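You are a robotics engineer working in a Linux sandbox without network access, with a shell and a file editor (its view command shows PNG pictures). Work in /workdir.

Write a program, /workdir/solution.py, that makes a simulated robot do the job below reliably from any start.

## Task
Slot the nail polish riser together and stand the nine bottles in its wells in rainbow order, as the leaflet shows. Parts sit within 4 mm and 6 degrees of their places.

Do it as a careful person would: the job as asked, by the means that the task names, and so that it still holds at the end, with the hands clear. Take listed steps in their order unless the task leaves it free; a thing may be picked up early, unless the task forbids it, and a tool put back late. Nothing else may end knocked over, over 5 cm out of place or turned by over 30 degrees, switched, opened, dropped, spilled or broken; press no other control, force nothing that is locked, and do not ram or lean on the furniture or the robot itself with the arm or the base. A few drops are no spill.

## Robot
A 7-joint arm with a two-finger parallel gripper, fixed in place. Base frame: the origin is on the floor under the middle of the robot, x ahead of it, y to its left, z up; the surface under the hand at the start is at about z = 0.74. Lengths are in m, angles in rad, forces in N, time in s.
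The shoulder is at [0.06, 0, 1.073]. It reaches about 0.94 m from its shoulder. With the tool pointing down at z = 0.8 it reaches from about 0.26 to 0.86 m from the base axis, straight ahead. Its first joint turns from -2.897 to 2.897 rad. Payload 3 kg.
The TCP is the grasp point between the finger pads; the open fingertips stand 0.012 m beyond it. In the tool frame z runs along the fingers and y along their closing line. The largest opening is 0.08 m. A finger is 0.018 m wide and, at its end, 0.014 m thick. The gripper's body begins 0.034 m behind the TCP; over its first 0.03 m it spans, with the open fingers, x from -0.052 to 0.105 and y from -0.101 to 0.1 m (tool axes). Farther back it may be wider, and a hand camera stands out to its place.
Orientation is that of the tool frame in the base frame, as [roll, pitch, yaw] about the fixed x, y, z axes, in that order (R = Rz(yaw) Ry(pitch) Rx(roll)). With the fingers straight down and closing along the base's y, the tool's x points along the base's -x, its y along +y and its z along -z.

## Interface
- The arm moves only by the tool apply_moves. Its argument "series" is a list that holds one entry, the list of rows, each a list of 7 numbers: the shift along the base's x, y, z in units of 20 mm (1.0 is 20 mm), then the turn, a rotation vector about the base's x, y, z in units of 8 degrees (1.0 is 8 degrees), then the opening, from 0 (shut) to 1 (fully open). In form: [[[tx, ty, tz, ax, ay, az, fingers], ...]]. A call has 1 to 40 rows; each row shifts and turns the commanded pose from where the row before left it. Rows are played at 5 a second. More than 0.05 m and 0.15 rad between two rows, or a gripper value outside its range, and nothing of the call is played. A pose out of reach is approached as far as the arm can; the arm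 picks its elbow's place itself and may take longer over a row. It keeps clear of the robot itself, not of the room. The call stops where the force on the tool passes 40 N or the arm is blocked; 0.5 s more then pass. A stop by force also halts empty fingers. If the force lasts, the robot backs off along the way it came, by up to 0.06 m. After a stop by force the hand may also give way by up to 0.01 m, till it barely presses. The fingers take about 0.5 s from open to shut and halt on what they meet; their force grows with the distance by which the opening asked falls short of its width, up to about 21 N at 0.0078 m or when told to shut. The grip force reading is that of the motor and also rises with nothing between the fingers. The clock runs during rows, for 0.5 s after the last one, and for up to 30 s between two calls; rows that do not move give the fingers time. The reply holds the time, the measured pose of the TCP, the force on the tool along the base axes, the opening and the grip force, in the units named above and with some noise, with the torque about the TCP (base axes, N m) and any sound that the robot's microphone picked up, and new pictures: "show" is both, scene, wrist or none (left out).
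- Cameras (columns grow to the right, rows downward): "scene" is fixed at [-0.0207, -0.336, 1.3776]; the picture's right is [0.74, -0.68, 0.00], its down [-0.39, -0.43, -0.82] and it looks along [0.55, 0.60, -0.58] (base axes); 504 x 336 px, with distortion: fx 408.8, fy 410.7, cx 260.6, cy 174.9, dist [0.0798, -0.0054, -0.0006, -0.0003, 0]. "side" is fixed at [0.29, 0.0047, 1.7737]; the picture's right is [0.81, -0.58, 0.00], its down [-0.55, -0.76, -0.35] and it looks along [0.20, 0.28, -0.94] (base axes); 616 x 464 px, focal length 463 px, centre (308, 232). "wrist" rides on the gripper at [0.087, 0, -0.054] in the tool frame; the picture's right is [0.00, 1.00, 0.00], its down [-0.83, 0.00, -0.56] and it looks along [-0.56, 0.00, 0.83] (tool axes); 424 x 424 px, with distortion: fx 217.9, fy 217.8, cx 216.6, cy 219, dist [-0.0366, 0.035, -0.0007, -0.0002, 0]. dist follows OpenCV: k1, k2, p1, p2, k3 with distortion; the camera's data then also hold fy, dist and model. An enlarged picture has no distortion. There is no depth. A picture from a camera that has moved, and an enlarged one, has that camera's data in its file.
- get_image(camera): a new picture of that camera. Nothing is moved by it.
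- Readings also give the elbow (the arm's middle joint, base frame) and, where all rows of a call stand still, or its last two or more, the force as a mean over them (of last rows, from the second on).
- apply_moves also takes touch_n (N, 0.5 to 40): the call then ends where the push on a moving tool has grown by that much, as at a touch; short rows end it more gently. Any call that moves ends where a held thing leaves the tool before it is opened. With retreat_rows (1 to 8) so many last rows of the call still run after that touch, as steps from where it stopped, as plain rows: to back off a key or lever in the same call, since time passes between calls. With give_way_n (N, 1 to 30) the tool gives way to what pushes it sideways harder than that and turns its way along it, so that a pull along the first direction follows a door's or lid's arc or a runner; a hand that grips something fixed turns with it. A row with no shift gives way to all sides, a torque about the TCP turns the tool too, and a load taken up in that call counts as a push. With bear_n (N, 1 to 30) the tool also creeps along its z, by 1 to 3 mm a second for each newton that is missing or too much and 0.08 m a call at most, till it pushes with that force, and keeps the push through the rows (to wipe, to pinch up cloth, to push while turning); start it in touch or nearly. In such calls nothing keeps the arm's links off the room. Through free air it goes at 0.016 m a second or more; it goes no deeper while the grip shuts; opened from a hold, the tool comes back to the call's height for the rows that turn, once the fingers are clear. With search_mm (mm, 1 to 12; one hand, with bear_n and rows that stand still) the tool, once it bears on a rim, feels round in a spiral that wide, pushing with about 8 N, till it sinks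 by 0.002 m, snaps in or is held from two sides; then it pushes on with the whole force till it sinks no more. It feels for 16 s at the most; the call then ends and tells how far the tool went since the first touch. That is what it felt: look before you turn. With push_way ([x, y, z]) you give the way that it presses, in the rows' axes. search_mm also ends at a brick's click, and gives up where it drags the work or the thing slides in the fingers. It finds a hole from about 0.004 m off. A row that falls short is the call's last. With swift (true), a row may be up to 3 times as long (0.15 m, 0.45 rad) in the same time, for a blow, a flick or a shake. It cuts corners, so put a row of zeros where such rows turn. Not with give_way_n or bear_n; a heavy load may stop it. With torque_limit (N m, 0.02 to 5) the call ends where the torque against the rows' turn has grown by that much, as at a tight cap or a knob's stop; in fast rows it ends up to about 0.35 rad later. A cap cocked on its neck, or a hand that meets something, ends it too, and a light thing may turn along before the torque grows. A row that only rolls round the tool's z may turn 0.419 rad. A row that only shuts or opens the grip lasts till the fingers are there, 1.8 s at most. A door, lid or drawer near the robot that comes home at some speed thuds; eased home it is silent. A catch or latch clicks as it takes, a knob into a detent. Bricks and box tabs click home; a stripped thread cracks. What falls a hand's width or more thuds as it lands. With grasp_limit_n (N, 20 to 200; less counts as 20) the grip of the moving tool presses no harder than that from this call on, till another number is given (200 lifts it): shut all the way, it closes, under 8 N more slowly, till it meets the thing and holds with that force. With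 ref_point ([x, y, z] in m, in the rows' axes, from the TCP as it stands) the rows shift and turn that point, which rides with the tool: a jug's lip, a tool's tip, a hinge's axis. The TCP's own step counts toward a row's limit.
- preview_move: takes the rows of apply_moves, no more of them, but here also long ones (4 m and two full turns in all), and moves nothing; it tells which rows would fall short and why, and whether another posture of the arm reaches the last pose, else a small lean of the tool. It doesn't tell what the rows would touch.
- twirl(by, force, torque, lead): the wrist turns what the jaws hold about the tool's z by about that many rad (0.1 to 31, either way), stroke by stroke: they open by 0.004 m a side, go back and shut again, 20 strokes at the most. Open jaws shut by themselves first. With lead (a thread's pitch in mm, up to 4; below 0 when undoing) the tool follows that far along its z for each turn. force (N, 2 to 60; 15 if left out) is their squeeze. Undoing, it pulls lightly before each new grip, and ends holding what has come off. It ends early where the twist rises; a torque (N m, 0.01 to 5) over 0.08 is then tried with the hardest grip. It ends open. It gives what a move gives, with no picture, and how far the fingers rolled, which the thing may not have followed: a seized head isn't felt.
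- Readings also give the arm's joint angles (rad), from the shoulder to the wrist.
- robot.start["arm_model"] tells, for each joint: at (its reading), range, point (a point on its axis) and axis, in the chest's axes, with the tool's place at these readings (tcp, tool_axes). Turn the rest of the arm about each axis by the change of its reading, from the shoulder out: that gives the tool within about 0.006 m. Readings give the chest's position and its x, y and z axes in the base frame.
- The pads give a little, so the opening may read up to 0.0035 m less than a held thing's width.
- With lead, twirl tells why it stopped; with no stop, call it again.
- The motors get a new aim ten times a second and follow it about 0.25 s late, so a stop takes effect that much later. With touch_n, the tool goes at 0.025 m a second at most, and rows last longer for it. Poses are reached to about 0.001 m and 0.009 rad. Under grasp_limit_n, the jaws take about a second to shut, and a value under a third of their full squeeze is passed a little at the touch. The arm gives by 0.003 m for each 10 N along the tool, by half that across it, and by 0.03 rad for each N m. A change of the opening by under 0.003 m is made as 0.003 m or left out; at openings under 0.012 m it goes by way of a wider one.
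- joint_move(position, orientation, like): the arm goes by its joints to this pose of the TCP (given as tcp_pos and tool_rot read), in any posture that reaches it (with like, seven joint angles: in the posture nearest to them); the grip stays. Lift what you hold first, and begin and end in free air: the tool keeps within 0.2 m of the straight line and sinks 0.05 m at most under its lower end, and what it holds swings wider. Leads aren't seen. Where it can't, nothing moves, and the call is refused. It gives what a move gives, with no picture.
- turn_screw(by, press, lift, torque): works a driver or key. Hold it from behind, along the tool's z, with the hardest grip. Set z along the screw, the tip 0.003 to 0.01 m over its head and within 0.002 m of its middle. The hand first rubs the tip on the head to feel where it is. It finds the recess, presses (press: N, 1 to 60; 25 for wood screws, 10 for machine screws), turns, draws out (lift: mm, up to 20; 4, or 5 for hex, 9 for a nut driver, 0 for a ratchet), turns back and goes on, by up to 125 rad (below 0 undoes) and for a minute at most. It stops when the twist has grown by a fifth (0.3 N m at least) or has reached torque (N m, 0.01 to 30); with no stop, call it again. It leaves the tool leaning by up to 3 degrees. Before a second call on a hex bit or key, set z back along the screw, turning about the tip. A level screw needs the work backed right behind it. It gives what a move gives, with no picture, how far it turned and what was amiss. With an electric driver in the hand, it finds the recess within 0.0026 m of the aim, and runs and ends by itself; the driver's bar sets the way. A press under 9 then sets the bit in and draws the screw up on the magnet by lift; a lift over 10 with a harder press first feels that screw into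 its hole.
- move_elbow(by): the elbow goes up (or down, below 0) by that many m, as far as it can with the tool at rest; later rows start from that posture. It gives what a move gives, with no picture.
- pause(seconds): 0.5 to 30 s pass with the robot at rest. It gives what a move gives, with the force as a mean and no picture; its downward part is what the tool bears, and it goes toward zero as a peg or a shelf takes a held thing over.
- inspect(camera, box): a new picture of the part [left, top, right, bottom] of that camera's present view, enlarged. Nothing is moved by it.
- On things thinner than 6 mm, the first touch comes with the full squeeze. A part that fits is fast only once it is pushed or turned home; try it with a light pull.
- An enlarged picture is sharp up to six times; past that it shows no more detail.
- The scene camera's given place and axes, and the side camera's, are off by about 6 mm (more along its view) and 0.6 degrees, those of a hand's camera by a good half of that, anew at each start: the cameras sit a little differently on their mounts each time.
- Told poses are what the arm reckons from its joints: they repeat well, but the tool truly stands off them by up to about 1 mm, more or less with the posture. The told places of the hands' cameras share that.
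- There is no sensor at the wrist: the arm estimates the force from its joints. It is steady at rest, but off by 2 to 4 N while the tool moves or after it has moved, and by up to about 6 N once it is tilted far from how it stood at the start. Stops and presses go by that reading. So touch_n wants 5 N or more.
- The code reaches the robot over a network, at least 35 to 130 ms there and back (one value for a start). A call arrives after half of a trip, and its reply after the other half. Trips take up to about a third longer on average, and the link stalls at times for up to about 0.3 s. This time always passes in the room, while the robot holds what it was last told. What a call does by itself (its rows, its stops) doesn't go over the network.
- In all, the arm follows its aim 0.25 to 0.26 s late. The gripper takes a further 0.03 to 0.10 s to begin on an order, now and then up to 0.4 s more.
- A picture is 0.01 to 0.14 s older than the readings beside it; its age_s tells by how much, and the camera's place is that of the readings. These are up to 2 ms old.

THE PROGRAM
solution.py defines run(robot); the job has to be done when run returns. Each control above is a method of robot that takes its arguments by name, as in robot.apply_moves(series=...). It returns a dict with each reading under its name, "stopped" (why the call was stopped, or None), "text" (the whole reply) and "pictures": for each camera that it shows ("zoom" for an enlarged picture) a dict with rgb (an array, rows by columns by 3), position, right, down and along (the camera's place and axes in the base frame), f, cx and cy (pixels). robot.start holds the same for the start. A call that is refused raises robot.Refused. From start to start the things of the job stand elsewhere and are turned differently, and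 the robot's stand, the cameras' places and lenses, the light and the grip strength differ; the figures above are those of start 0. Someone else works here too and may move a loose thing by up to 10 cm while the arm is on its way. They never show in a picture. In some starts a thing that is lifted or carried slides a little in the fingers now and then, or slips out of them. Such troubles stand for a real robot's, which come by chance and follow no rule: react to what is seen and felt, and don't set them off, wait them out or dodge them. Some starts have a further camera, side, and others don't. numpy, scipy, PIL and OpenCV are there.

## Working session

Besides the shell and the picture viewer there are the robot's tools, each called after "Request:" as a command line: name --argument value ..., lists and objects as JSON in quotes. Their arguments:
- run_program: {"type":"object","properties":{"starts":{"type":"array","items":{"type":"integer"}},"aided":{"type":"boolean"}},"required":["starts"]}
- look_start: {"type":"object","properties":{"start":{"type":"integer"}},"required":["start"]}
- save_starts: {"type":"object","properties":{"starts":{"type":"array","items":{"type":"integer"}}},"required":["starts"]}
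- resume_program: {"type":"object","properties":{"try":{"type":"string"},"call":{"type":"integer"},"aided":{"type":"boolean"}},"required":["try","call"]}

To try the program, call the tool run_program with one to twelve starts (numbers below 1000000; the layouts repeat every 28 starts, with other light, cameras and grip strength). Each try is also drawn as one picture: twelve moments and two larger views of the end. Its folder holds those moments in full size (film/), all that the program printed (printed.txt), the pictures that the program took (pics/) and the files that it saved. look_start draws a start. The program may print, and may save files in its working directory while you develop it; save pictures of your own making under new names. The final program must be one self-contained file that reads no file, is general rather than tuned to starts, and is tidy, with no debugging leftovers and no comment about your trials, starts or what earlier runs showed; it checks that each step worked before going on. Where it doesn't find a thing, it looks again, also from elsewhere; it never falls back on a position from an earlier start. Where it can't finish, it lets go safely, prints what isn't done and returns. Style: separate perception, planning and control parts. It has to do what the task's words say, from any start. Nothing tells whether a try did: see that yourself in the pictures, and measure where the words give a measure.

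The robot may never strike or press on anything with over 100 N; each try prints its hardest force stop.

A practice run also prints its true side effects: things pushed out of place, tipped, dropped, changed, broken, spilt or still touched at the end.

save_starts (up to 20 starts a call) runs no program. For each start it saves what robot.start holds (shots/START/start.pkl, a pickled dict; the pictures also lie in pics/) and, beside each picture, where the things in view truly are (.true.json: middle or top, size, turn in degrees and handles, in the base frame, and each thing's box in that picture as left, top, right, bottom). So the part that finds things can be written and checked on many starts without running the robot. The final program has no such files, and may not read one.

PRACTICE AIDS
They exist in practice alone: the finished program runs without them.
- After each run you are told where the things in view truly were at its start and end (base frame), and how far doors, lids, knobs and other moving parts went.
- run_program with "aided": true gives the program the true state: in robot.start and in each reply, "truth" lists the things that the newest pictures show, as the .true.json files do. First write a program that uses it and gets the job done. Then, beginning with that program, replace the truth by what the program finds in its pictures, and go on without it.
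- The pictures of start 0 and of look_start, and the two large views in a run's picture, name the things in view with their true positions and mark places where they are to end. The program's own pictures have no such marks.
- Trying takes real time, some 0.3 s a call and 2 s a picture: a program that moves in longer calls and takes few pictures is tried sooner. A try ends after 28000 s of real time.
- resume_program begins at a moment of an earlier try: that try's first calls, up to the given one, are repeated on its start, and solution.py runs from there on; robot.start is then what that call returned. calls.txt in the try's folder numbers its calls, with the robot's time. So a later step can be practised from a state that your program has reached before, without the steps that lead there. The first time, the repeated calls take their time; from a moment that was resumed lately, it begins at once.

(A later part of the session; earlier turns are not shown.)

View /tmp/v/s.png

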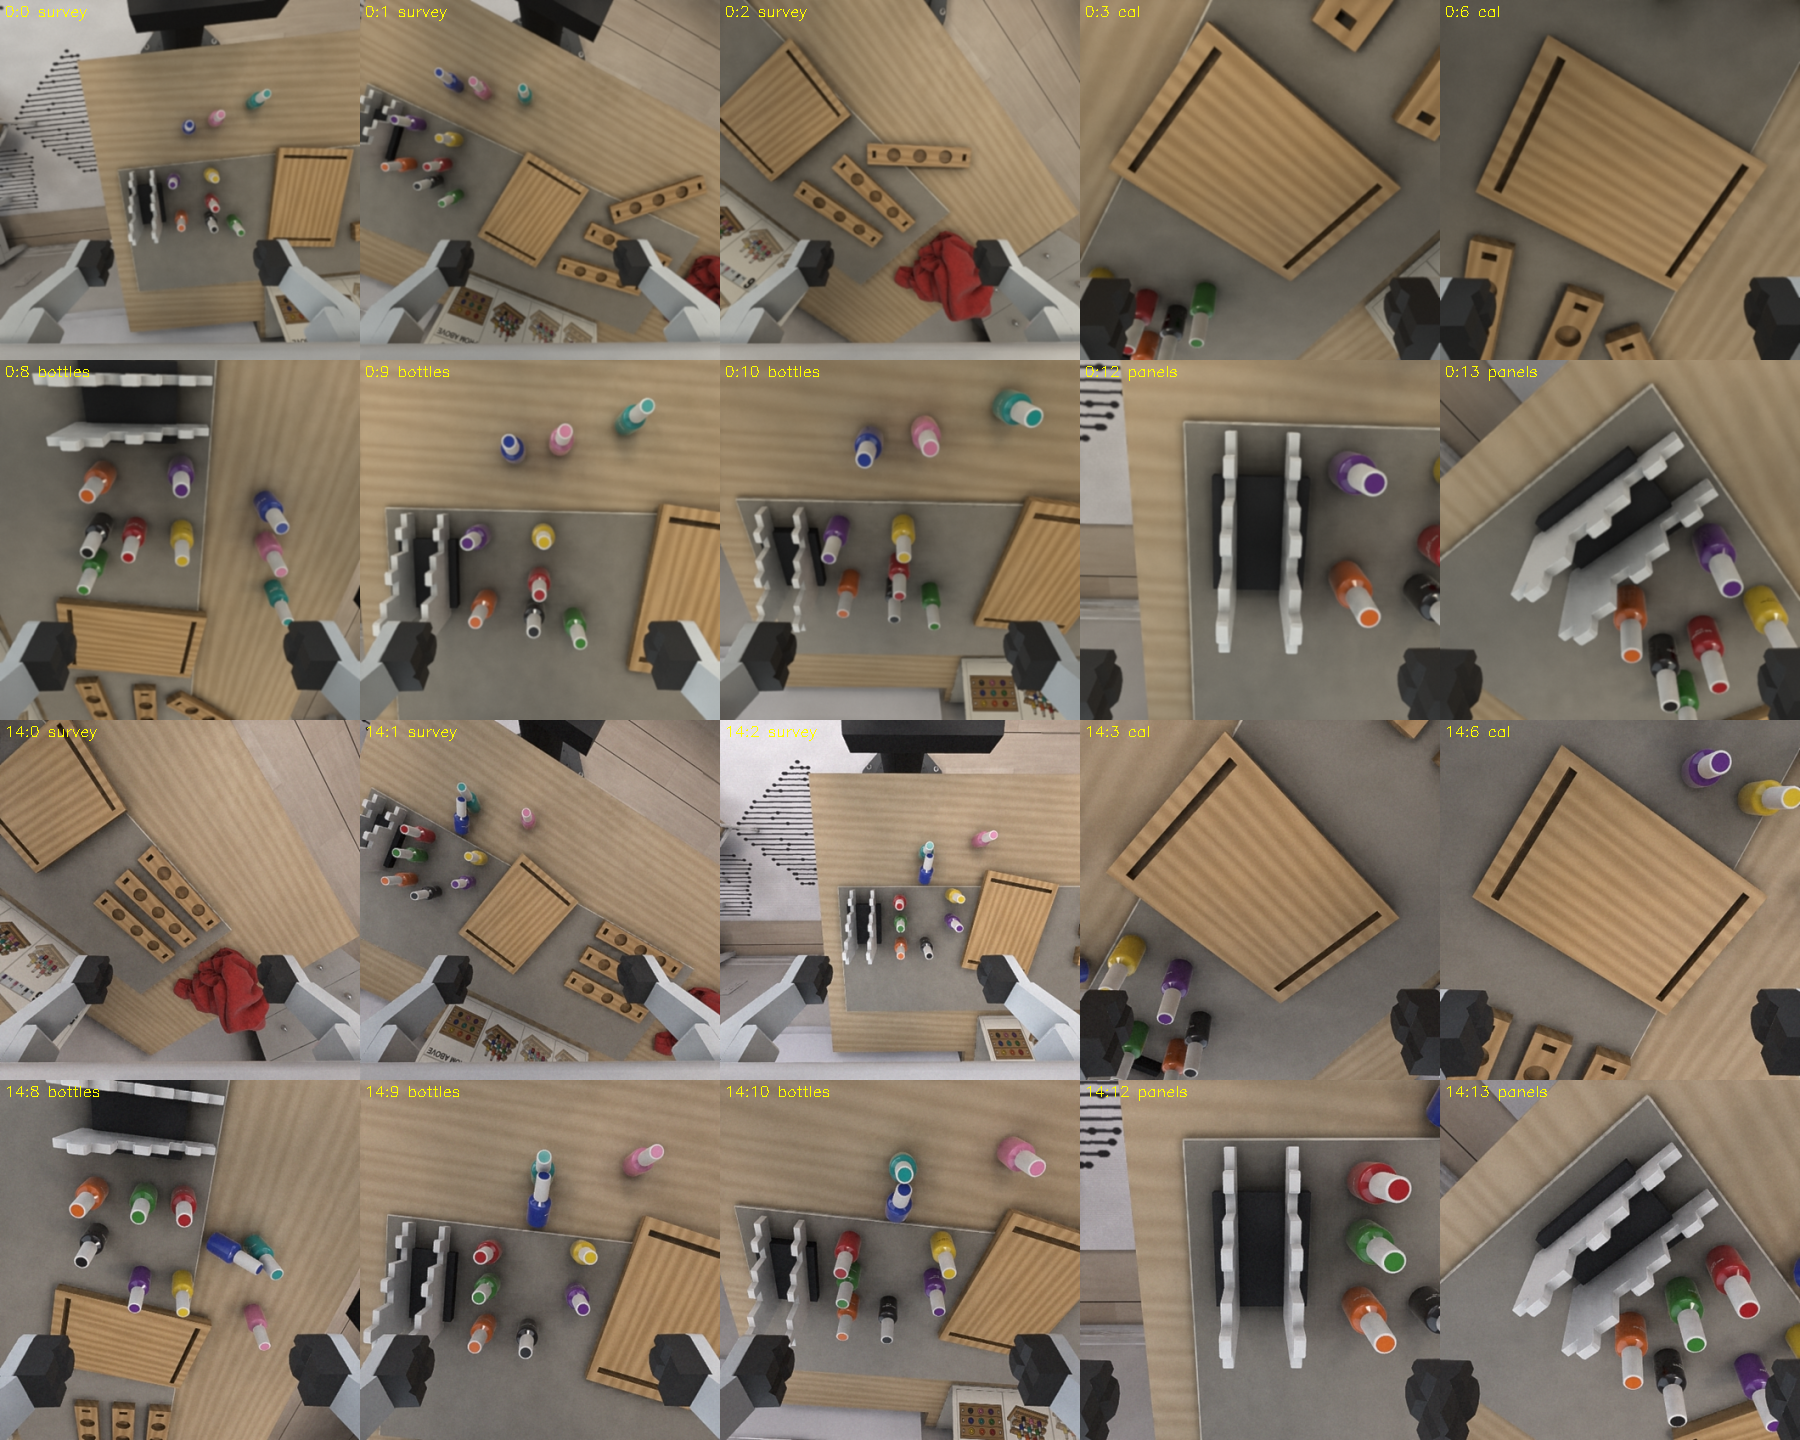

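Request:
save_starts --starts '[32,36,38,41,45,47,50,51,52,55,60,64,66,69,70,73,74,78,80,83]'

```text
shots/32: start.pkl, pics/000_scene.true.json, pics/000_wrist.true.json, pics/000_side.true.json
shots/36: start.pkl, pics/000_scene.true.json, pics/000_wrist.true.json, pics/000_side.true.json
shots/38: start.pkl, pics/000_scene.true.json, pics/000_wrist.true.json, pics/000_side.true.json
shots/41: start.pkl, pics/000_scene.true.json, pics/000_wrist.true.json, pics/000_side.true.json
shots/45: start.pkl, pics/000_scene.true.json, pics/000_wrist.true.json, pics/000_side.true.json
shots/47: start.pkl, pics/000_scene.true.json, pics/000_wrist.true.json, pics/000_side.true.json
shots/50: start.pkl, pics/000_scene.true.json, pics/000_wrist.true.json, pics/000_side.true.json
shots/51: start.pkl, pics/000_scene.true.json, pics/000_wrist.true.json, pics/000_side.true.json
shots/52: start.pkl, pics/000_scene.true.json, pics/000_wrist.true.json, pics/000_side.true.json
shots/55: start.pkl, pics/000_scene.true.json, pics/000_wrist.true.json, pics/000_side.true.json
shots/60: start.pkl, pics/000_scene.true.json, pics/000_wrist.true.json, pics/000_side.true.json
shots/64: start.pkl, pics/000_scene.true.json, pics/000_wrist.true.json, pics/000_side.true.json
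shots/66: start.pkl, pics/000_scene.true.json, pics/000_wrist.true.json, pics/000_side.true.json
shots/69: start.pkl, pics/000_scene.true.json, pics/000_wrist.true.json, pics/000_side.true.json
shots/70: start.pkl, pics/000_scene.true.json, pics/000_wrist.true.json, pics/000_side.true.json
shots/73: start.pkl, pics/000_scene.true.json, pics/000_wrist.true.json, pics/000_side.true.json
shots/74: start.pkl, pics/000_scene.true.json, pics/000_wrist.true.json, pics/000_side.true.json
shots/78: start.pkl, pics/000_scene.true.json, pics/000_wrist.true.json, pics/000_side.true.json
shots/80: start.pkl, pics/000_scene.true.json, pics/000_wrist.true.json, pics/000_side.true.json
shots/83: start.pkl, pics/000_scene.true.json, pics/000_wrist.true.json, pics/000_side.true.json
```

```bash
cd /workdir; cat > /tmp/stats.py <<'E'
import pickle,glob,numpy as np,cv2
rows=[]
for s in sorted(int(d.split('/')[-1]) for d in glob.glob('/workdir/shots/*')):
    st=pickle.load(open(f'/workdir/shots/{s}/start.pkl','rb')); im=st['pictures']['wrist']['rgb'].astype(np.float32)
    body=np.median(im[412:422,100:320].reshape(-1,3),0); g=im.mean(-1)
    noise=np.median(abs(g-cv2.GaussianBlur(g,(0,0),1.5))[410:422,100:320])
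    gx=np.abs(np.diff(g[285:330,90:150],axis=1)); sharp=np.percentile(gx,99)/(np.percentile(g[285:330,90:150],90)-np.percentile(g[285:330,90:150],10))
    rows.append(f"{s}: m{g.mean():.0f} p99 {np.percentile(g,99):.0f} rb{body[0]/body[2]:.2f} n{noise:.1f} s{sharp:.2f} sc{st['pictures']['scene']['rgb'].mean():.0f} {len(st['pictures'])}")
for i in range(0,len(rows),3): print(' | '.join(rows[i:i+3]))
E
python3 /tmp/stats.py
```

```text
0: m110 p99 175 rb1.07 n0.4 s0.33 sc136 3 | 1: m130 p99 200 rb1.05 n1.4 s0.63 sc149 3 | 2: m138 p99 210 rb1.00 n0.5 s0.36 sc116 3
3: m131 p99 205 rb0.95 n1.3 s0.70 sc104 3 | 4: m118 p99 160 rb1.05 n0.8 s0.35 sc205 3 | 5: m147 p99 230 rb1.06 n1.0 s0.39 sc150 3
6: m128 p99 202 rb1.07 n0.8 s0.46 sc137 3 | 7: m121 p99 172 rb1.24 n4.7 s0.53 sc132 3 | 8: m124 p99 185 rb0.93 n1.4 s0.58 sc131 3
9: m117 p99 195 rb1.12 n0.4 s0.60 sc129 3 | 10: m113 p99 167 rb0.95 n0.5 s0.42 sc119 3 | 11: m124 p99 206 rb0.90 n0.5 s0.44 sc129 3
12: m134 p99 228 rb1.13 n1.6 s0.69 sc136 3 | 13: m105 p99 176 rb1.11 n1.2 s0.60 sc129 3 | 14: m128 p99 197 rb1.03 n1.2 s0.56 sc141 3
15: m116 p99 195 rb1.04 n1.7 s0.67 sc119 3 | 16: m136 p99 207 rb1.02 n0.8 s0.56 sc121 3 | 17: m138 p99 190 rb1.01 n1.2 s0.34 sc144 3
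18: m126 p99 184 rb1.14 n2.8 s0.55 sc147 3 | 19: m136 p99 226 rb1.16 n1.3 s0.37 sc124 3 | 20: m127 p99 209 rb1.04 n0.4 s0.45 sc123 3
21: m128 p99 220 rb1.09 n3.7 s0.30 sc145 3 | 22: m132 p99 197 rb1.01 n0.9 s0.33 sc142 3 | 23: m130 p99 219 rb1.02 n1.3 s0.44 sc142 3
24: m157 p99 249 rb1.15 n3.2 s0.39 sc111 3 | 25: m105 p99 151 rb1.25 n0.5 s0.51 sc121 3 | 26: m141 p99 208 rb0.98 n1.1 s0.66 sc158 3
27: m98 p99 164 rb1.19 n1.1 s0.86 sc120 3 | 32: m145 p99 225 rb1.13 n1.3 s0.73 sc126 3 | 36: m118 p99 175 rb1.14 n1.9 s0.64 sc131 3
38: m119 p99 171 rb1.05 n0.8 s0.45 sc130 3 | 41: m110 p99 191 rb1.03 n1.4 s0.52 sc105 3 | 45: m129 p99 181 rb1.03 n0.7 s0.56 sc127 3
47: m135 p99 212 rb1.04 n0.6 s0.36 sc119 3 | 50: m133 p99 194 rb1.01 n0.4 s0.42 sc133 3 | 51: m131 p99 205 rb1.00 n1.4 s0.46 sc119 3
52: m101 p99 155 rb1.04 n0.5 s0.59 sc129 3 | 55: m128 p99 217 rb1.16 n1.5 s0.41 sc148 3 | 60: m129 p99 210 rb1.01 n1.2 s0.46 sc113 3
64: m132 p99 204 rb1.04 n0.6 s0.60 sc116 3 | 66: m139 p99 227 rb1.10 n2.9 s0.68 sc127 3 | 69: m112 p99 190 rb1.15 n0.5 s0.63 sc116 3
70: m135 p99 228 rb0.82 n0.7 s0.62 sc127 3 | 73: m124 p99 176 rb0.99 n0.8 s0.65 sc118 3 | 74: m132 p99 187 rb1.03 n0.4 s0.43 sc122 3
78: m145 p99 219 rb1.10 n0.6 s0.41 sc127 3 | 80: m126 p99 202 rb1.09 n2.1 s0.35 sc125 3 | 83: m134 p99 216 rb1.05 n1.4 s0.38 sc123 3
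```

```bash
cd /workdir && ls -la . src dev runs && cat src/10_geometry.py
```

```text
.:
total 60
drwxr-xr-x  8 agent agent  4096 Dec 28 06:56 .
drwxr-xr-x 22 root  root   4096 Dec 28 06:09 ..
drwxr-xr-x  2 agent agent  4096 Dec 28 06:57 dev
drwxr-xr-x  2 agent agent  4096 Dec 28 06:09 pics
drwxr-xr-x 11 agent agent  4096 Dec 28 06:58 runs
drwxr-xr-x 50 agent agent  4096 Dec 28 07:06 shots
-rw-r--r--  1 agent agent 26546 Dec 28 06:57 solution.py
drwxr-xr-x  2 agent agent  4096 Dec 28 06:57 src
drwxr-xr-x  3 agent agent  4096 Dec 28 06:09 start0

dev:
total 24
drwxr-xr-x 2 agent agent 4096 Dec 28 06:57 .
drwxr-xr-x 8 agent agent 4096 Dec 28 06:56 ..
-rw-r--r-- 1 agent agent 2165 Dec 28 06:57 collect.py
-rw-r--r-- 1 agent agent 2037 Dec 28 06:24 explore_lib.py
-rw-r--r-- 1 agent agent 3074 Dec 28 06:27 fit0.py
-rw-r--r-- 1 agent agent  923 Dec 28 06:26 sheet.py

runs:
total 44
drwxr-xr-x 11 agent agent 4096 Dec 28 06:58 .
drwxr-xr-x  8 agent agent 4096 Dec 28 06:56 ..
drwxr-xr-x  4 agent agent 4096 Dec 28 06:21 003_start0
drwxr-xr-x  3 agent agent 4096 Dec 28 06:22 004_start14
drwxr-xr-x  4 agent agent 4096 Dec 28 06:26 005_start1
drwxr-xr-x  4 agent agent 4096 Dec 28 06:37 006_start1
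drwxr-xr-x  4 agent agent 4096 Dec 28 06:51 007_start1
drwxr-xr-x  4 agent agent 4096 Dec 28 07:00 008_start0
drwxr-xr-x  4 agent agent 4096 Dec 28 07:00 008_start14
drwxr-xr-x  4 agent agent 4096 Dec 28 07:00 008_start17
drwxr-xr-x  4 agent agent 4096 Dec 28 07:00 008_start18

src:
total 36
drwxr-xr-x 2 agent agent  4096 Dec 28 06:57 .
drwxr-xr-x 8 agent agent  4096 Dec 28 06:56 ..
-rw-r--r-- 1 agent agent 12051 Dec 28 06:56 10_geometry.py
-rw-r--r-- 1 agent agent  6134 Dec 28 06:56 20_views.py
-rw-r--r-- 1 agent agent  2813 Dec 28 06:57 40_reach.py
-rw-r--r-- 1 agent agent  3383 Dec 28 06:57 60_control.py
"""Slots the nail polish riser together and stands the bottles in it in rainbow order.

The file has five parts: geometry (poses and shapes), perception (pictures to poses),
planning (reach, clearance, grips, free places), control (the arm) and the job itself.
Lengths are in metres, angles in radians, and poses are 4 x 4 matrices in the base frame.
"""
import itertools
from dataclasses import dataclass, field

import cv2
import numpy as np
from scipy.ndimage import gaussian_filter1d
from scipy.optimize import least_squares, linear_sum_assignment
from scipy.spatial.transform import Rotation

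# ======================================================================================
# Geometry
# ======================================================================================

MM = 0.001
DEG = np.pi / 180
UP = np.array([0.0, 0.0, 1.0])

TABLE_Z = 0.74
FELT_HALF = np.array([450, 175, 4]) * MM
BOARD = 16 * MM                     # thickness of the base and of a shelf
SLOT_X = 105 * MM                   # slots and mortises lie this far from the middle
SLOT_DEPTH = 10 * MM
WELL_DEPTH = 10 * MM
WELL_X = np.array([-60, 0, 60]) * MM
STEP_Y = np.array([-50, 0, 50]) * MM
TREAD_Z = np.array([24, 54, 84]) * MM
TAB_HEIGHT = 16 * MM
BOTTLE_HEIGHT = 78 * MM
BOTTLE_RADIUS = 15 * MM
HOLDER_FLOOR = 5 * MM

# The leaflet's rows from the top step down, each from left to right as seen from the front.
RAINBOW = (("red", "orange", "yellow"), ("green", "teal", "blue"), ("purple", "pink", "black"))
COLOURS = sum(RAINBOW, ())


def pose_of(position=(0, 0, 0), turn=(0, 0, 0)):
    """The pose with this position and this rotation vector."""
    pose = np.eye(4)
    pose[:3, :3] = Rotation.from_rotvec(turn).as_matrix()
    pose[:3, 3] = position
    return pose


def frame_of(position, x, y, z):
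    """The pose with this position and, as nearly as can be, these axes."""
    u, _, vt = np.linalg.svd(np.column_stack([x, y, z]))
    pose = pose_of(position)
    pose[:3, :3] = u @ vt
    return pose


def flat_pose(x, y, z, yaw):
    return pose_of((x, y, z), (0, 0, yaw))


def inverse(pose):
    result = np.eye(4)
    result[:3, :3] = pose[:3, :3].T
    result[:3, 3] = -pose[:3, :3].T @ pose[:3, 3]
    return result


def moved(pose, points):
    return np.asarray(points) @ pose[:3, :3].T + pose[:3, 3]


def shifted(pose, shift):
    return pose_of(shift) @ pose


def turn_of(rotation):
    return Rotation.from_matrix(rotation[:3, :3]).as_rotvec()


def yaw_of(vector):
    return np.arctan2(vector[1], vector[0])


def tilt_of(pose):
    return np.arccos(np.clip(pose[2, 2], -1, 1))


def wrapped(angle, middle=0.0):
    return (angle - middle + np.pi) % (2 * np.pi) - np.pi + middle


def unit(vectors):
    vectors = np.asarray(vectors, float)
    return vectors / np.maximum(np.linalg.norm(vectors, axis=-1, keepdims=True), 1e-12)


def distance(a, b):
    """How far apart the origins of two poses are."""
    return np.linalg.norm(a[:3, 3] - b[:3, 3])


def axis_pose(foot, axis):
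    """A pose at `foot` whose z runs along `axis`."""
    hinge = np.cross(UP, axis)
    return pose_of(foot, unit(hinge) * np.arctan2(np.linalg.norm(hinge), axis[2]))


def tool_pose(position, heading, pitch=0.0, roll=0.0):
    """A pose of the hand, fingers down. Its camera looks toward `heading`; `pitch` leans it that way."""
    pose = pose_of(position)
    pose[:3, :3] = Rotation.from_euler("xyz", [roll, pitch, heading]).as_matrix() @ np.diag([-1.0, 1.0, -1.0])
    return pose


def tool_angles(pose):
    """Heading, pitch and roll of a pose of the hand; the heading is unwrapped to suit the wrist's range."""
    roll, pitch, heading = Rotation.from_matrix(pose[:3, :3] @ np.diag([-1.0, 1.0, -1.0])).as_euler("xyz")
    return np.array([wrapped(heading, yaw_of(pose[:3, 3]) + 45 * DEG), pitch, roll])


class Solid:
    """A convex body given by its faces, with its corners and with points spread over its skin."""

    def __init__(self, normals, corners, skin):
        self.normals, self.corners, self.skin = normals, corners, skin
        self.offsets = (corners @ normals.T).max(0)

    def gap(self, points):
        """Each point's distance from the body (a little less near corners), negative inside it."""
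        return (points @ self.normals.T - self.offsets).max(-1)

    def blocks(self, eye, points, margin):
        """Which lines of sight from `eye` to `points` cross the body grown by `margin`."""
        room = self.offsets + margin - self.normals @ eye
        rate = (points - eye) @ self.normals.T
        reach = room / np.where(np.abs(rate) < 1e-12, 1e-12, rate)
        enter = np.where(rate < -1e-12, reach, 0.0).max(1)
        leave = np.where(rate >= -1e-12, reach, 1.0).min(1)
        return np.maximum(enter, 0.0) < np.minimum(leave, 1.0)


def box(xs, ys, zs, spacing=6):
    """A box between these bounds (mm)."""
    ticks = [np.linspace(a, b, int(np.ceil(abs(b - a) / spacing)) + 1) for a, b in (xs, ys, zs)]
    grid = np.stack(np.meshgrid(*ticks, indexing="ij"), -1)
    on_skin = np.ones(grid.shape[:3], bool)
    on_skin[1:-1, 1:-1, 1:-1] = False
    corners = np.array(list(itertools.product(xs, ys, zs))) * MM
    return Solid(np.vstack([np.eye(3), -np.eye(3)]), corners, grid[on_skin] * MM)


def spokes(count):
    angles = np.arange(count) * 2 * np.pi / count
    return np.column_stack([np.cos(angles), np.sin(angles), np.zeros(count)])


def cylinder(radius, bottom, top):
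    """An upright cylinder (mm)."""
    heights = np.linspace(bottom, top, int((top - bottom) / 6) + 2)
    rings = [(spokes(16) * radius + UP * z) * MM for z in heights]
    skin = np.vstack(rings + [[UP * bottom * MM, UP * top * MM]])
    return Solid(np.vstack([spokes(16), UP, -UP]), np.vstack([rings[0], rings[-1]]), skin)


# An edge sample is a row of: point, tangent, the normals of the two faces that meet there, and two flags.
POINT, TANGENT, FACE, FLANK, CREASE, BRIGHT = slice(0, 3), slice(3, 6), slice(6, 9), slice(9, 12), 12, 13


def edge_samples(points, tangents, face, flank, crease=True, bright=False):
    """`crease`: the edge shows also where both faces are seen. `bright`: the face is lighter than the flank."""
    rows = np.zeros((len(points), 14))
    rows[:, POINT] = np.asarray(points) * MM
    rows[:, TANGENT], rows[:, FACE], rows[:, FLANK] = unit(tangents), unit(face), unit(flank)
    rows[:, CREASE], rows[:, BRIGHT] = crease, bright
    return rows


def line_edge(a, b, face, flank, spacing, **flags):
    a, b = np.array(a, float), np.array(b, float)
    length = np.linalg.norm(b - a)
    inset = min(2.0, 0.25 * length) / length
    steps = np.linspace(inset, 1 - inset, max(3, int(length / spacing)))
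    return edge_samples(a + np.outer(steps, b - a), b - a, face, flank, **flags)


def rectangle_edges(x, half_x, half_y, z, spacing, hole=False):
    """The rim of a level rectangle (mm), or of a rectangular hole, which is dark inside."""
    corners = [(x + i * half_x, j * half_y, z) for i, j in ((-1, -1), (1, -1), (1, 1), (-1, 1))]
    rows = []
    for a, b in zip(corners, corners[1:] + corners[:1]):
        outward = np.cross(np.subtract(b, a), UP)
        rows.append(line_edge(a, b, UP, -outward if hole else outward, spacing, bright=hole))
    return np.vstack(rows)


def ring_edges(x, radius, z, face, flank, count, **flags):
    """A level circle (mm); `face` and `flank` are normals given as (outward, upward)."""
    out = spokes(count)
    return edge_samples(out * radius + (x, 0, z), np.cross(UP, out),
                        out * face[0] + UP * face[1], out * flank[0] + UP * flank[1], **flags)


def panel_edges():
    outline = [(75, 0), (-75, 0)]
    for y, z in zip(STEP_Y / MM, TREAD_Z / MM):
        outline += [(y - 25, z), (y - 8, z), (y - 8, z + 15.3), (y + 8, z + 15.3), (y + 8, z), (y + 25, z)]
    outline = np.array([(0, y, z) for y, z in outline], float)
    across = np.array([4.0, 0, 0])
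    normals = unit(np.cross(across, np.roll(outline, -1, 0) - outline))
    rows = []
    for i, (a, b) in enumerate(zip(outline, np.roll(outline, -1, 0))):
        rows += [line_edge(a + s * across, b + s * across, normals[i], s * across, 5) for s in (-1, 1)]
        rows.append(line_edge(a - across, a + across, normals[i], normals[i - 1], 2))
    return np.vstack(rows)


def bottle_edges():
    profile = np.array([(0, 0), (13.5, 0), (15, 1.5), (15, 35), (13.6, 39), (10.5, 42), (7, 43.5),
                        (7, 45), (9.2, 45), (8.4, 77), (7.6, 78), (0, 78)])
    steps = np.diff(profile, axis=0)
    normals = np.column_stack([steps[:, 1], -steps[:, 0]])
    rows = [ring_edges(0, *profile[i], normals[i], normals[i - 1], 40, crease=False) for i in (1, 2, 3, 4, 5, 9, 10)]
    rows.append(ring_edges(0, *profile[8], normals[8], normals[7], 28))
    rows.append(ring_edges(0, 6.5, 78, (0, 1), (-0.1, 1), 28, bright=True))
    facets = spokes(96)
    for i in (2, 8):
        for before, out, after in zip(facets[0::2], facets[1::2], np.roll(facets, -2, 0)[0::2]):
            a, b = (out * r + UP * z for r, z in profile[i:i + 2])
            sides = [side * normals[i, 0] + UP * normals[i, 1] for side in (before, after)]
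            rows.append(line_edge(a, b, *sides, 3, crease=False))
    return np.vstack(rows)


class Shape:
    """What a kind of thing is made of: solids for clearance and sight lines, edges for fitting."""

    def __init__(self, solids, edges=()):
        self.solids = solids
        self.edges = np.vstack(edges) if len(edges) else None
        self.corners = np.vstack([solid.corners for solid in solids])
        self.skin = np.vstack([solid.skin for solid in solids])
        self.middle = (self.corners.min(0) + self.corners.max(0)) / 2
        self.radius = np.linalg.norm(self.corners - self.middle, axis=1).max()


# Every part's origin is the middle of its underside. A panel's steps rise toward its +y.
BASE = Shape([box((-125, 125), (-87, 87), (0, 16))],
             [rectangle_edges(0, 125, 87, 16, 7)]
             + [rectangle_edges(x, 4.5, 75.6, 16, 6, hole=True) for x in (-105, 105)])
SHELF = Shape([box((-120, 120), (-23, 23), (0, 16))],
              [rectangle_edges(0, 120, 23, 16, 6)]
              + [rectangle_edges(x, 4.75, 8.75, 16, 3, hole=True) for x in (-105, 105)]
              + [ring_edges(x, 16.05, 16, (0, 1), (-1, 0), 28, bright=True) for x in WELL_X / MM])
PANEL = Shape([box((-4, 4), (y - 25, y + 25), (0, z)) for y, z in zip(STEP_Y / MM, TREAD_Z / MM)]
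              + [box((-4, 4), (y - 8, y + 8), (z, z + 15.3)) for y, z in zip(STEP_Y / MM, TREAD_Z / MM)],
              [panel_edges()])
BOTTLE = Shape([cylinder(15, 1, 36), cylinder(11, 0, 41), cylinder(8.4, 41, 77.5)], [bottle_edges()])
HOLDER = Shape([box((-40, 40), (-50, 50), (0, 16))], [rectangle_edges(0, 40, 50, 16, 5)])
FELT = Shape([box((-450, 450), (-175, 175), (0, 8), 100)], [rectangle_edges(0, 450, 175, 8, 15)])


def hand_solids(opening):
    """The fingers at this opening, then the hand's body, its camera and the wrist, in the tool frame."""
    inner = opening / MM / 2
    fingers = [box(xs, sorted((side * inner, side * (inner + thickness))), zs, 50)
               for side in (-1, 1)
               for xs, thickness, zs in (((-9, 9), 14.5, (-8, 12)), ((-10, 10), 21, (-19, -8)),
                                         ((-11, 11), 28, (-36, -19)))]
    return fingers + [box((-22, 22), (-101, 101), (-55, -34), 50), box((-33, 33), (-104, 104), (-135, -55), 50),
                      box((-53, -22), (-30, 30), (-135, -44), 50), box((66, 106), (-20, 20), (-80, -34), 50),
                      box((22, 90), (-12, 12), (-135, -55), 50), box((-62, 62), (-62, 62), (-290, -135), 50)]


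@dataclass(eq=False)
class Thing:
    """A part or an obstacle, and where it is believed to be."""
    name: str
    shape: Shape
    pose: np.ndarray
    place: np.ndarray = field(default=None)     # once it is fitted: its pose in the riser's frame

    @property
    def middle(self):
        return moved(self.pose, self.shape.middle)

    def at(self, pose):
        return Thing(self.name, self.shape, pose)
```

```bash
cd /workdir && cat src/20_views.py src/40_reach.py src/60_control.py dev/collect.py dev/sheet.py
```

```text
# ======================================================================================
# Perception
# ======================================================================================

def ramp(values, low, high):
    """0 at `low`, 1 at `high`, linear between and level beyond."""
    return np.clip((values - low) / (high - low), 0, 1).astype(np.float32)


def sample(image, pixels, outside=0.0):
    """The image's values at these (column, row) positions, interpolated."""
    flat = np.asarray(pixels, np.float32).reshape(-1, 2)
    padded = np.zeros((-(-len(flat) // 1024) * 1024 + 1024, 2), np.float32)
    padded[:len(flat)] = flat
    values = cv2.remap(image, padded.reshape(-1, 1024, 2), None, cv2.INTER_LINEAR,
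                       borderMode=cv2.BORDER_CONSTANT, borderValue=(outside,) * 4)
    return values.reshape(len(padded), -1)[:len(flat)].reshape(pixels.shape[:-1] + image.shape[2:])


class View:
    """A picture with its camera, and with the hand and its load where the camera rides on the hand."""

    def __init__(self, picture, mount=None, tool=None, opening=0.08, load=None):
        rgb = np.asarray(picture["rgb"])
        self.f, self.centre = picture["f"], np.array([picture["cx"], picture["cy"]])
        self.size = np.array(rgb.shape[1::-1])
        if picture.get("dist") is not None:
            lens = np.array([[self.f, 0, self.centre[0]], [0, picture.get("fy", self.f), self.centre[1]], [0, 0, 1]])
            pinhole = np.array([[self.f, 0, self.centre[0]], [0, self.f, self.centre[1]], [0, 0, 1]])
            rgb = cv2.undistort(rgb, lens, np.asarray(picture["dist"], float), None, pinhole)
        self.rgb = rgb
        self.image = cv2.GaussianBlur(rgb.astype(np.float32), (0, 0), 0.6)
        self.told = frame_of(picture["position"], picture["right"], picture["down"], picture["along"])
        self.mount = np.eye(4) if mount is None else mount
        self.tool = tool
        self.free = np.ones(rgb.shape[:2], np.float32)
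        self.clear = self.free
        if tool is not None:
            hand = hand_solids(opening)
            self.free = 1 - self.cover([moved(tool, solid.corners) for solid in hand[:7]], 2 * MM)
            carried = [] if load is None else [moved(load.pose, solid.corners) for solid in load.shape.solids]
            self.clear = self.free * (1 - self.cover(carried, 2 * MM))
        self.cache = {}

    @property
    def pose(self):
        return self.told @ self.mount

    @property
    def eye(self):
        return self.pose[:3, 3]

    def project(self, points):
        """Pixel positions of points; those behind the camera come out far off the picture."""
        local = moved(inverse(self.pose), points)
        pixels = self.f * local[..., :2] / np.maximum(local[..., 2:], 1e-3) + self.centre
        return np.where(local[..., 2:] > 1e-3, np.clip(pixels, -2e4, 2e4), -2e4)

    def cover(self, hulls, margin):
        """A mask of the pixels that convex bodies with these corners take up."""
        mask = np.zeros(self.rgb.shape[:2], np.uint8)
        for corners in hulls:
            grown = corners + margin * unit(corners - corners.mean(0))
            if (moved(inverse(self.pose), grown)[:, 2] > 2e-3).all():
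                cv2.fillConvexPoly(mask, cv2.convexHull(np.round(self.project(grown)).astype(np.int32)), 1)
        return mask.astype(np.float32)


class Grid:
    """A level raster over part of the table, for pictures redrawn as seen from straight above."""

    def __init__(self, frame, xs, ys, cell):
        self.frame, self.cell = frame, cell
        self.xs, self.ys = np.arange(*xs, cell), np.arange(*ys, cell)

    def points(self, z):
        xs, ys = np.meshgrid(self.xs, self.ys)
        points = moved(self.frame, np.stack([xs, ys, np.zeros_like(xs)], -1))
        points[..., 2] = z
        return points

    def redraw(self, view, image, z):
        """The image on the level z, and a mask of the cells that it shows."""
        pixels = view.project(self.points(z))
        return sample(image, pixels), (sample(view.clear, pixels) > 0.99).astype(np.float32)

    def pose(self, row, column, z, yaw):
        pose = self.frame @ flat_pose(self.xs[column], self.ys[row], 0, yaw)
        pose[2, 3] = z
        return pose

    def gather(self, image, offsets, yaw):
        """For each cell, the image at these offsets from it, turned by `yaw`: one layer for each offset."""
        steps = np.round(moved(flat_pose(0, 0, 0, yaw), offsets)[:, :2] / self.cell).astype(int)
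        pad = np.abs(steps).max()
        padded = np.pad(image, pad)
        height, width = image.shape
        return [padded[pad + dy:pad + dy + height, pad + dx:pad + dx + width] for dx, dy in steps]


def warmth(image):
    """How much redder than blue each pixel is: high for wood, near zero for felt."""
    return (image[..., 0] - image[..., 2]) / (image.sum(-1) + 30)


def find_felt(views):
    """The felt board, as the grey rectangle with wood around it: its pose, +y away from the robot, and a score."""
    grid = Grid(np.eye(4), (-0.8, 1.5), (-1.4, 1.4), 10 * MM)
    total, count = 0, 0
    for view in views:
        image, shown = grid.redraw(view, cv2.GaussianBlur(warmth(view.image), (0, 0), 1.0), TABLE_Z + 4 * MM)
        total, count = total + image * shown, count + shown
    warm, shown = total / np.maximum(count, 1), (count > 0).astype(np.float32)
    rim = FELT.edges[::2]
    inner, outer = rim[:, POINT] - 15 * MM * rim[:, FLANK], rim[:, POINT] + 15 * MM * rim[:, FLANK]
    near = np.linalg.norm(grid.points(0)[..., :2], axis=-1) < 1.0
    best = (-1, None)
    for yaw in np.arange(0, 180, 1.5) * DEG:
        layers = zip(*(grid.gather(image, offsets, yaw) for image in (warm, shown) for offsets in (inner, outer)))
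        score = near * sum(np.clip((wood - felt) / 0.06, -1, 1) * a * b for felt, wood, a, b in layers) / len(rim)
        if score.max() > best[0]:
            best = (score.max(), grid.pose(*np.unravel_index(score.argmax(), score.shape), TABLE_Z, yaw))
    score, pose = best
    return (pose if pose[:2, 1] @ pose[:2, 3] > 0 else pose @ flat_pose(0, 0, 0, np.pi)), score


# ======================================================================================
# Planning
# ======================================================================================

class Reach:
    """The arm's kinematics with the elbow up, to tell which poses it reaches with room to spare."""

    def __init__(self, start):
        model = start["arm_model"]
        chest = frame_of(start["chest position"], *start["chest axes"])
        self.at = np.array(model["at"])
        self.points = moved(chest, model["point"])
        self.axes = unit(model["axis"]) @ chest[:3, :3].T
        self.tool = chest @ frame_of(model["tcp"], *model["tool_axes"])
        self.low, self.high = np.array(model["range"]).T
        self.low += (0.2, 0.15, 0, 0.55, 0.3, 0.75, 0.08)
        self.high -= (0.2, 0.15, 0, 0.08, 0.3, 0.2, 0.08)

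    def forward(self, joints):
        """For each row of joint angles: the tool's pose, and every joint's place and axis."""
        chain = np.tile(np.eye(4), (len(joints), 1, 1))
        points, axes = [], []
        for point, axis, angles in zip(self.points, self.axes, (joints - self.at).T):
            points.append(chain[:, :3, :3] @ point + chain[:, :3, 3])
            axes.append(chain[:, :3, :3] @ axis)
            step = np.tile(np.eye(4), (len(joints), 1, 1))
            step[:, :3, :3] = Rotation.from_rotvec(np.outer(angles, axis)).as_matrix()
            step[:, :3, 3] = point - step[:, :3, :3] @ point
            chain = chain @ step
        return chain @ self.tool, np.stack(points, 1), np.stack(axes, 1)

    def solve(self, poses):
        """For each pose: the least spare joint travel (below zero if out of reach), and the joints' places."""
        poses = np.array(poses)
        bearings = np.arctan2(poses[:, 1, 3], poses[:, 0, 3])
        joints = np.tile([0, 0.3, 0, 1.9, 0, 1.1, 0.0], (len(poses), 1))
        joints[:, 0] = bearings
        joints[:, 6] = bearings - np.array([tool_angles(pose)[0] for pose in poses])
        free = [0, 1, 3, 4, 5, 6]
        for _ in range(30):
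            tools, points, axes = self.forward(joints)
            turns = Rotation.from_matrix(poses[:, :3, :3] @ tools[:, :3, :3].transpose(0, 2, 1)).as_rotvec()
            errors = np.hstack([poses[:, :3, 3] - tools[:, :3, 3], 0.3 * turns])
            if np.abs(errors).max() < 1 * MM:
                break
            rates = np.concatenate([np.cross(axes, tools[:, None, :3, 3] - points), 0.3 * axes], -1)[:, free]
            steps = np.linalg.solve(rates @ rates.transpose(0, 2, 1) + 3e-4 * np.eye(6), rates @ errors[..., None])
            joints[:, free] += np.clip(steps[..., 0], -0.35, 0.35)
        spare = np.minimum(joints - self.low, self.high - joints).min(1)
        return np.where(np.abs(errors).max(1) < 3 * MM, spare, -1.0), points


# ======================================================================================
# Control
# ======================================================================================

def poses_between(a, b, stride, swing):
    """Poses from after `a` to `b`, at most `stride` and about `swing` apart, turning within the wrist's range."""
    start, end = tool_angles(a), tool_angles(b)
    count = int(max(1, np.ceil(distance(a, b) / stride), np.ceil(np.abs(end - start).sum() / swing)))
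    return [tool_pose(a[:3, 3] + t * (b[:3, 3] - a[:3, 3]), *(start + t * (end - start)))
            for t in np.arange(1, count + 1) / count]


class Arm:
    """Moves the hand, works the fingers and takes pictures."""

    def __init__(self, robot):
        self.robot = robot
        self.note(robot.start)
        self.aim = self.pose
        self.opening = 0.08
        picture = robot.start["pictures"]["wrist"]
        self.camera = inverse(self.pose) @ View(picture).told
        self.frame_size = np.array(picture["rgb"].shape[1::-1])
        self.lens = picture["f"], np.array([picture["cx"], picture["cy"]])
        self.mount = np.eye(4)

    def note(self, reply):
        self.pose = pose_of(reply["tcp_pos"], Rotation.from_euler("xyz", reply["tool_rot"]).as_rotvec())
        self.width = reply["width"]
        self.joints = np.array(reply["joint angles"])

    def play(self, poses, **options):
        """Runs through these poses, one to a row. Returns why the arm stopped early, or None."""
        for first in range(0, len(poses), 40):
            rows = []
            for pose in poses[first:first + 40]:
                shift = (pose[:3, 3] - self.aim[:3, 3]) / (20 * MM)
                turn = turn_of(pose[:3, :3] @ self.aim[:3, :3].T) / (8 * DEG)
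                rows.append([*map(float, shift), *map(float, turn), float(self.opening / 0.08)])
                self.aim = pose
            reply = self.robot.apply_moves(series=[rows], **options)
            self.note(reply)
            if reply["stopped"] or distance(self.pose, self.aim) > 6 * MM:
                self.aim = self.pose
                return reply["stopped"] or "fell short"
        return None

    def follow(self, waypoints, stride=40 * MM, **options):
        """Goes through the waypoints in straight lines and comes to rest at the last."""
        poses = [self.aim]
        for waypoint in waypoints:
            poses += poses_between(poses[-1], waypoint, stride, 0.13)
        return self.play(poses[1:] + poses[-1:], **options)

    def set_fingers(self, opening):
        self.opening = opening
        self.play([self.aim] * 3)

    def look(self, zoom=1.0, toward=None, load=None):
        """A picture from the hand's camera, enlarged about the point `toward` as far as its frame allows."""
        f, middle = self.lens
        if toward is not None:
            local = moved(inverse(self.pose @ self.camera), toward)
            middle = middle + f * local[:2] / local[2]
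        half = self.frame_size / 2 / zoom
        middle = np.clip(middle, half, self.frame_size - half)
        corners = [float(v) for v in (*(middle - half), *(middle + half))]
        picture = self.robot.inspect(camera="wrist", box=corners)["pictures"]["zoom"]
        tool = View(picture).told @ inverse(self.camera)
        return View(picture, self.mount, tool, self.width, load and load(tool))

def run(robot):
    import pickle
    arm=Arm(robot); reach=Reach(robot.start); log=[]
    orig=robot.inspect
    truth={}
    class R:
        def __getattr__(s,k): return getattr(robot,k)
        def inspect(s,**k):
            r=orig(**k); s.last=r; return r
    arm.robot=R()
    def shot(name,zoom=1.):
        v=arm.look(zoom); r=arm.robot.last
        log.append(dict(name=name,pic=r['pictures']['zoom'],tool=v.tool,width=arm.width,truth=r['truth'],q=arm.joints))
        for t in r['truth']['things'] if isinstance(r['truth'],dict) else r['truth']: truth[(t['name'],tuple(np.round(t['centre'],2)))]=t
    def view(name,target,dist,heading,pitches,zoom=1.):
        c=[]
        for p in pitches:
            T=tool_pose((0,0,0),heading,p); cam=T@arm.camera
            T[:3,3]=target-cam[:3,2]*dist-cam[:3,3]; c.append(T)
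        sp,_=reach.solve(c); ok=np.flatnonzero(sp>0)
        if not len(ok): print(name,'unreachable'); return
        st=arm.follow([c[ok[0]]]); 
        if st: print(name,st)
        shot(name,zoom)
    felt,_=find_felt([View(robot.start['pictures']['scene'])])
    arm.follow([shifted(arm.aim,UP*(1.1-arm.aim[2,3]))])
    xs=[-0.3,0,0.3]; xs=xs if moved(inverse(felt),arm.pose[:3,3])[0]<0 else xs[::-1]
    for x in xs:
        t=moved(felt,[x,-0.12,0.008]); view('survey',t,0.46,yaw_of(t),[0.4,0.3,0.2,0.1,0,-0.1])
    B=np.array([t['centre'] for k,t in truth.items() if k[0]=='riser base'][0])+[0,0,.008]; az=yaw_of(B)
    for h,p in [(-80,0.1),(0,0.45),(0,-0.1),(90,0.3),(170,0.2)]:
        view('cal',B,0.34,az+h*DEG,[p,p-0.15,p+0.15,p-0.3,p+0.3],1.8)
    C=np.mean([t['centre'] for k,t in truth.items() if k[0]=='polish bottle'],0); az=yaw_of(C)
    for h,p in [(90,0.05),(0,0.45),(0,0.),(-80,0.05)]:
        view('bottles',C,0.36,az+h*DEG,[p,p+0.15,p-0.15,p+0.3],1.5)
    P=np.mean([t['centre'] for k,t in truth.items() if k[0]=='stepped side panel'],0); az=yaw_of(felt[:3,1]); az=wrapped(az,yaw_of(P))
    view('panels',P,0.27,az,[0.3,0.15,0],2.)
    view('panels',P,0.27,az+50*DEG,[0.1,0,-0.1],2.)
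    pickle.dump(dict(log=log,felt=felt,truth=list(truth.values()),camera=arm.camera,start=robot.start),open('log.pkl','wb'))
import sys,pickle,cv2,numpy as np
def sheet(ims,path,cols=4,labels=None,size=None):
    out=[]
    H=max(i.shape[0] for i in ims); W=max(i.shape[1] for i in ims)
    for k,im in enumerate(ims):
        c=np.zeros((H,W,3),np.uint8); c[:im.shape[0],:im.shape[1]]=im
        if size: c=cv2.resize(c,None,fx=size/W,fy=size/W,interpolation=cv2.INTER_AREA if size<W else cv2.INTER_CUBIC)
        cv2.putText(c,str(labels[k] if labels else k),(4,16),0,0.5,(255,255,0),1); out.append(c)
    while len(out)%cols: out.append(np.zeros_like(out[0]))
    cv2.imwrite(path,np.vstack([np.hstack(out[i:i+cols]) for i in range(0,len(out),cols)])[...,::-1])
if __name__=='__main__':
    L=pickle.load(open(sys.argv[1],'rb'))
    idx=range(len(L)) if len(sys.argv)<3 else eval(sys.argv[2])
    sheet([L[i]['pic']['rgb'] for i in idx],'/tmp/v/s.png',labels=[f"{i} {L[i]['name']}" for i in idx],cols=int(sys.argv[3]) if len(sys.argv)>3 else 4)
```

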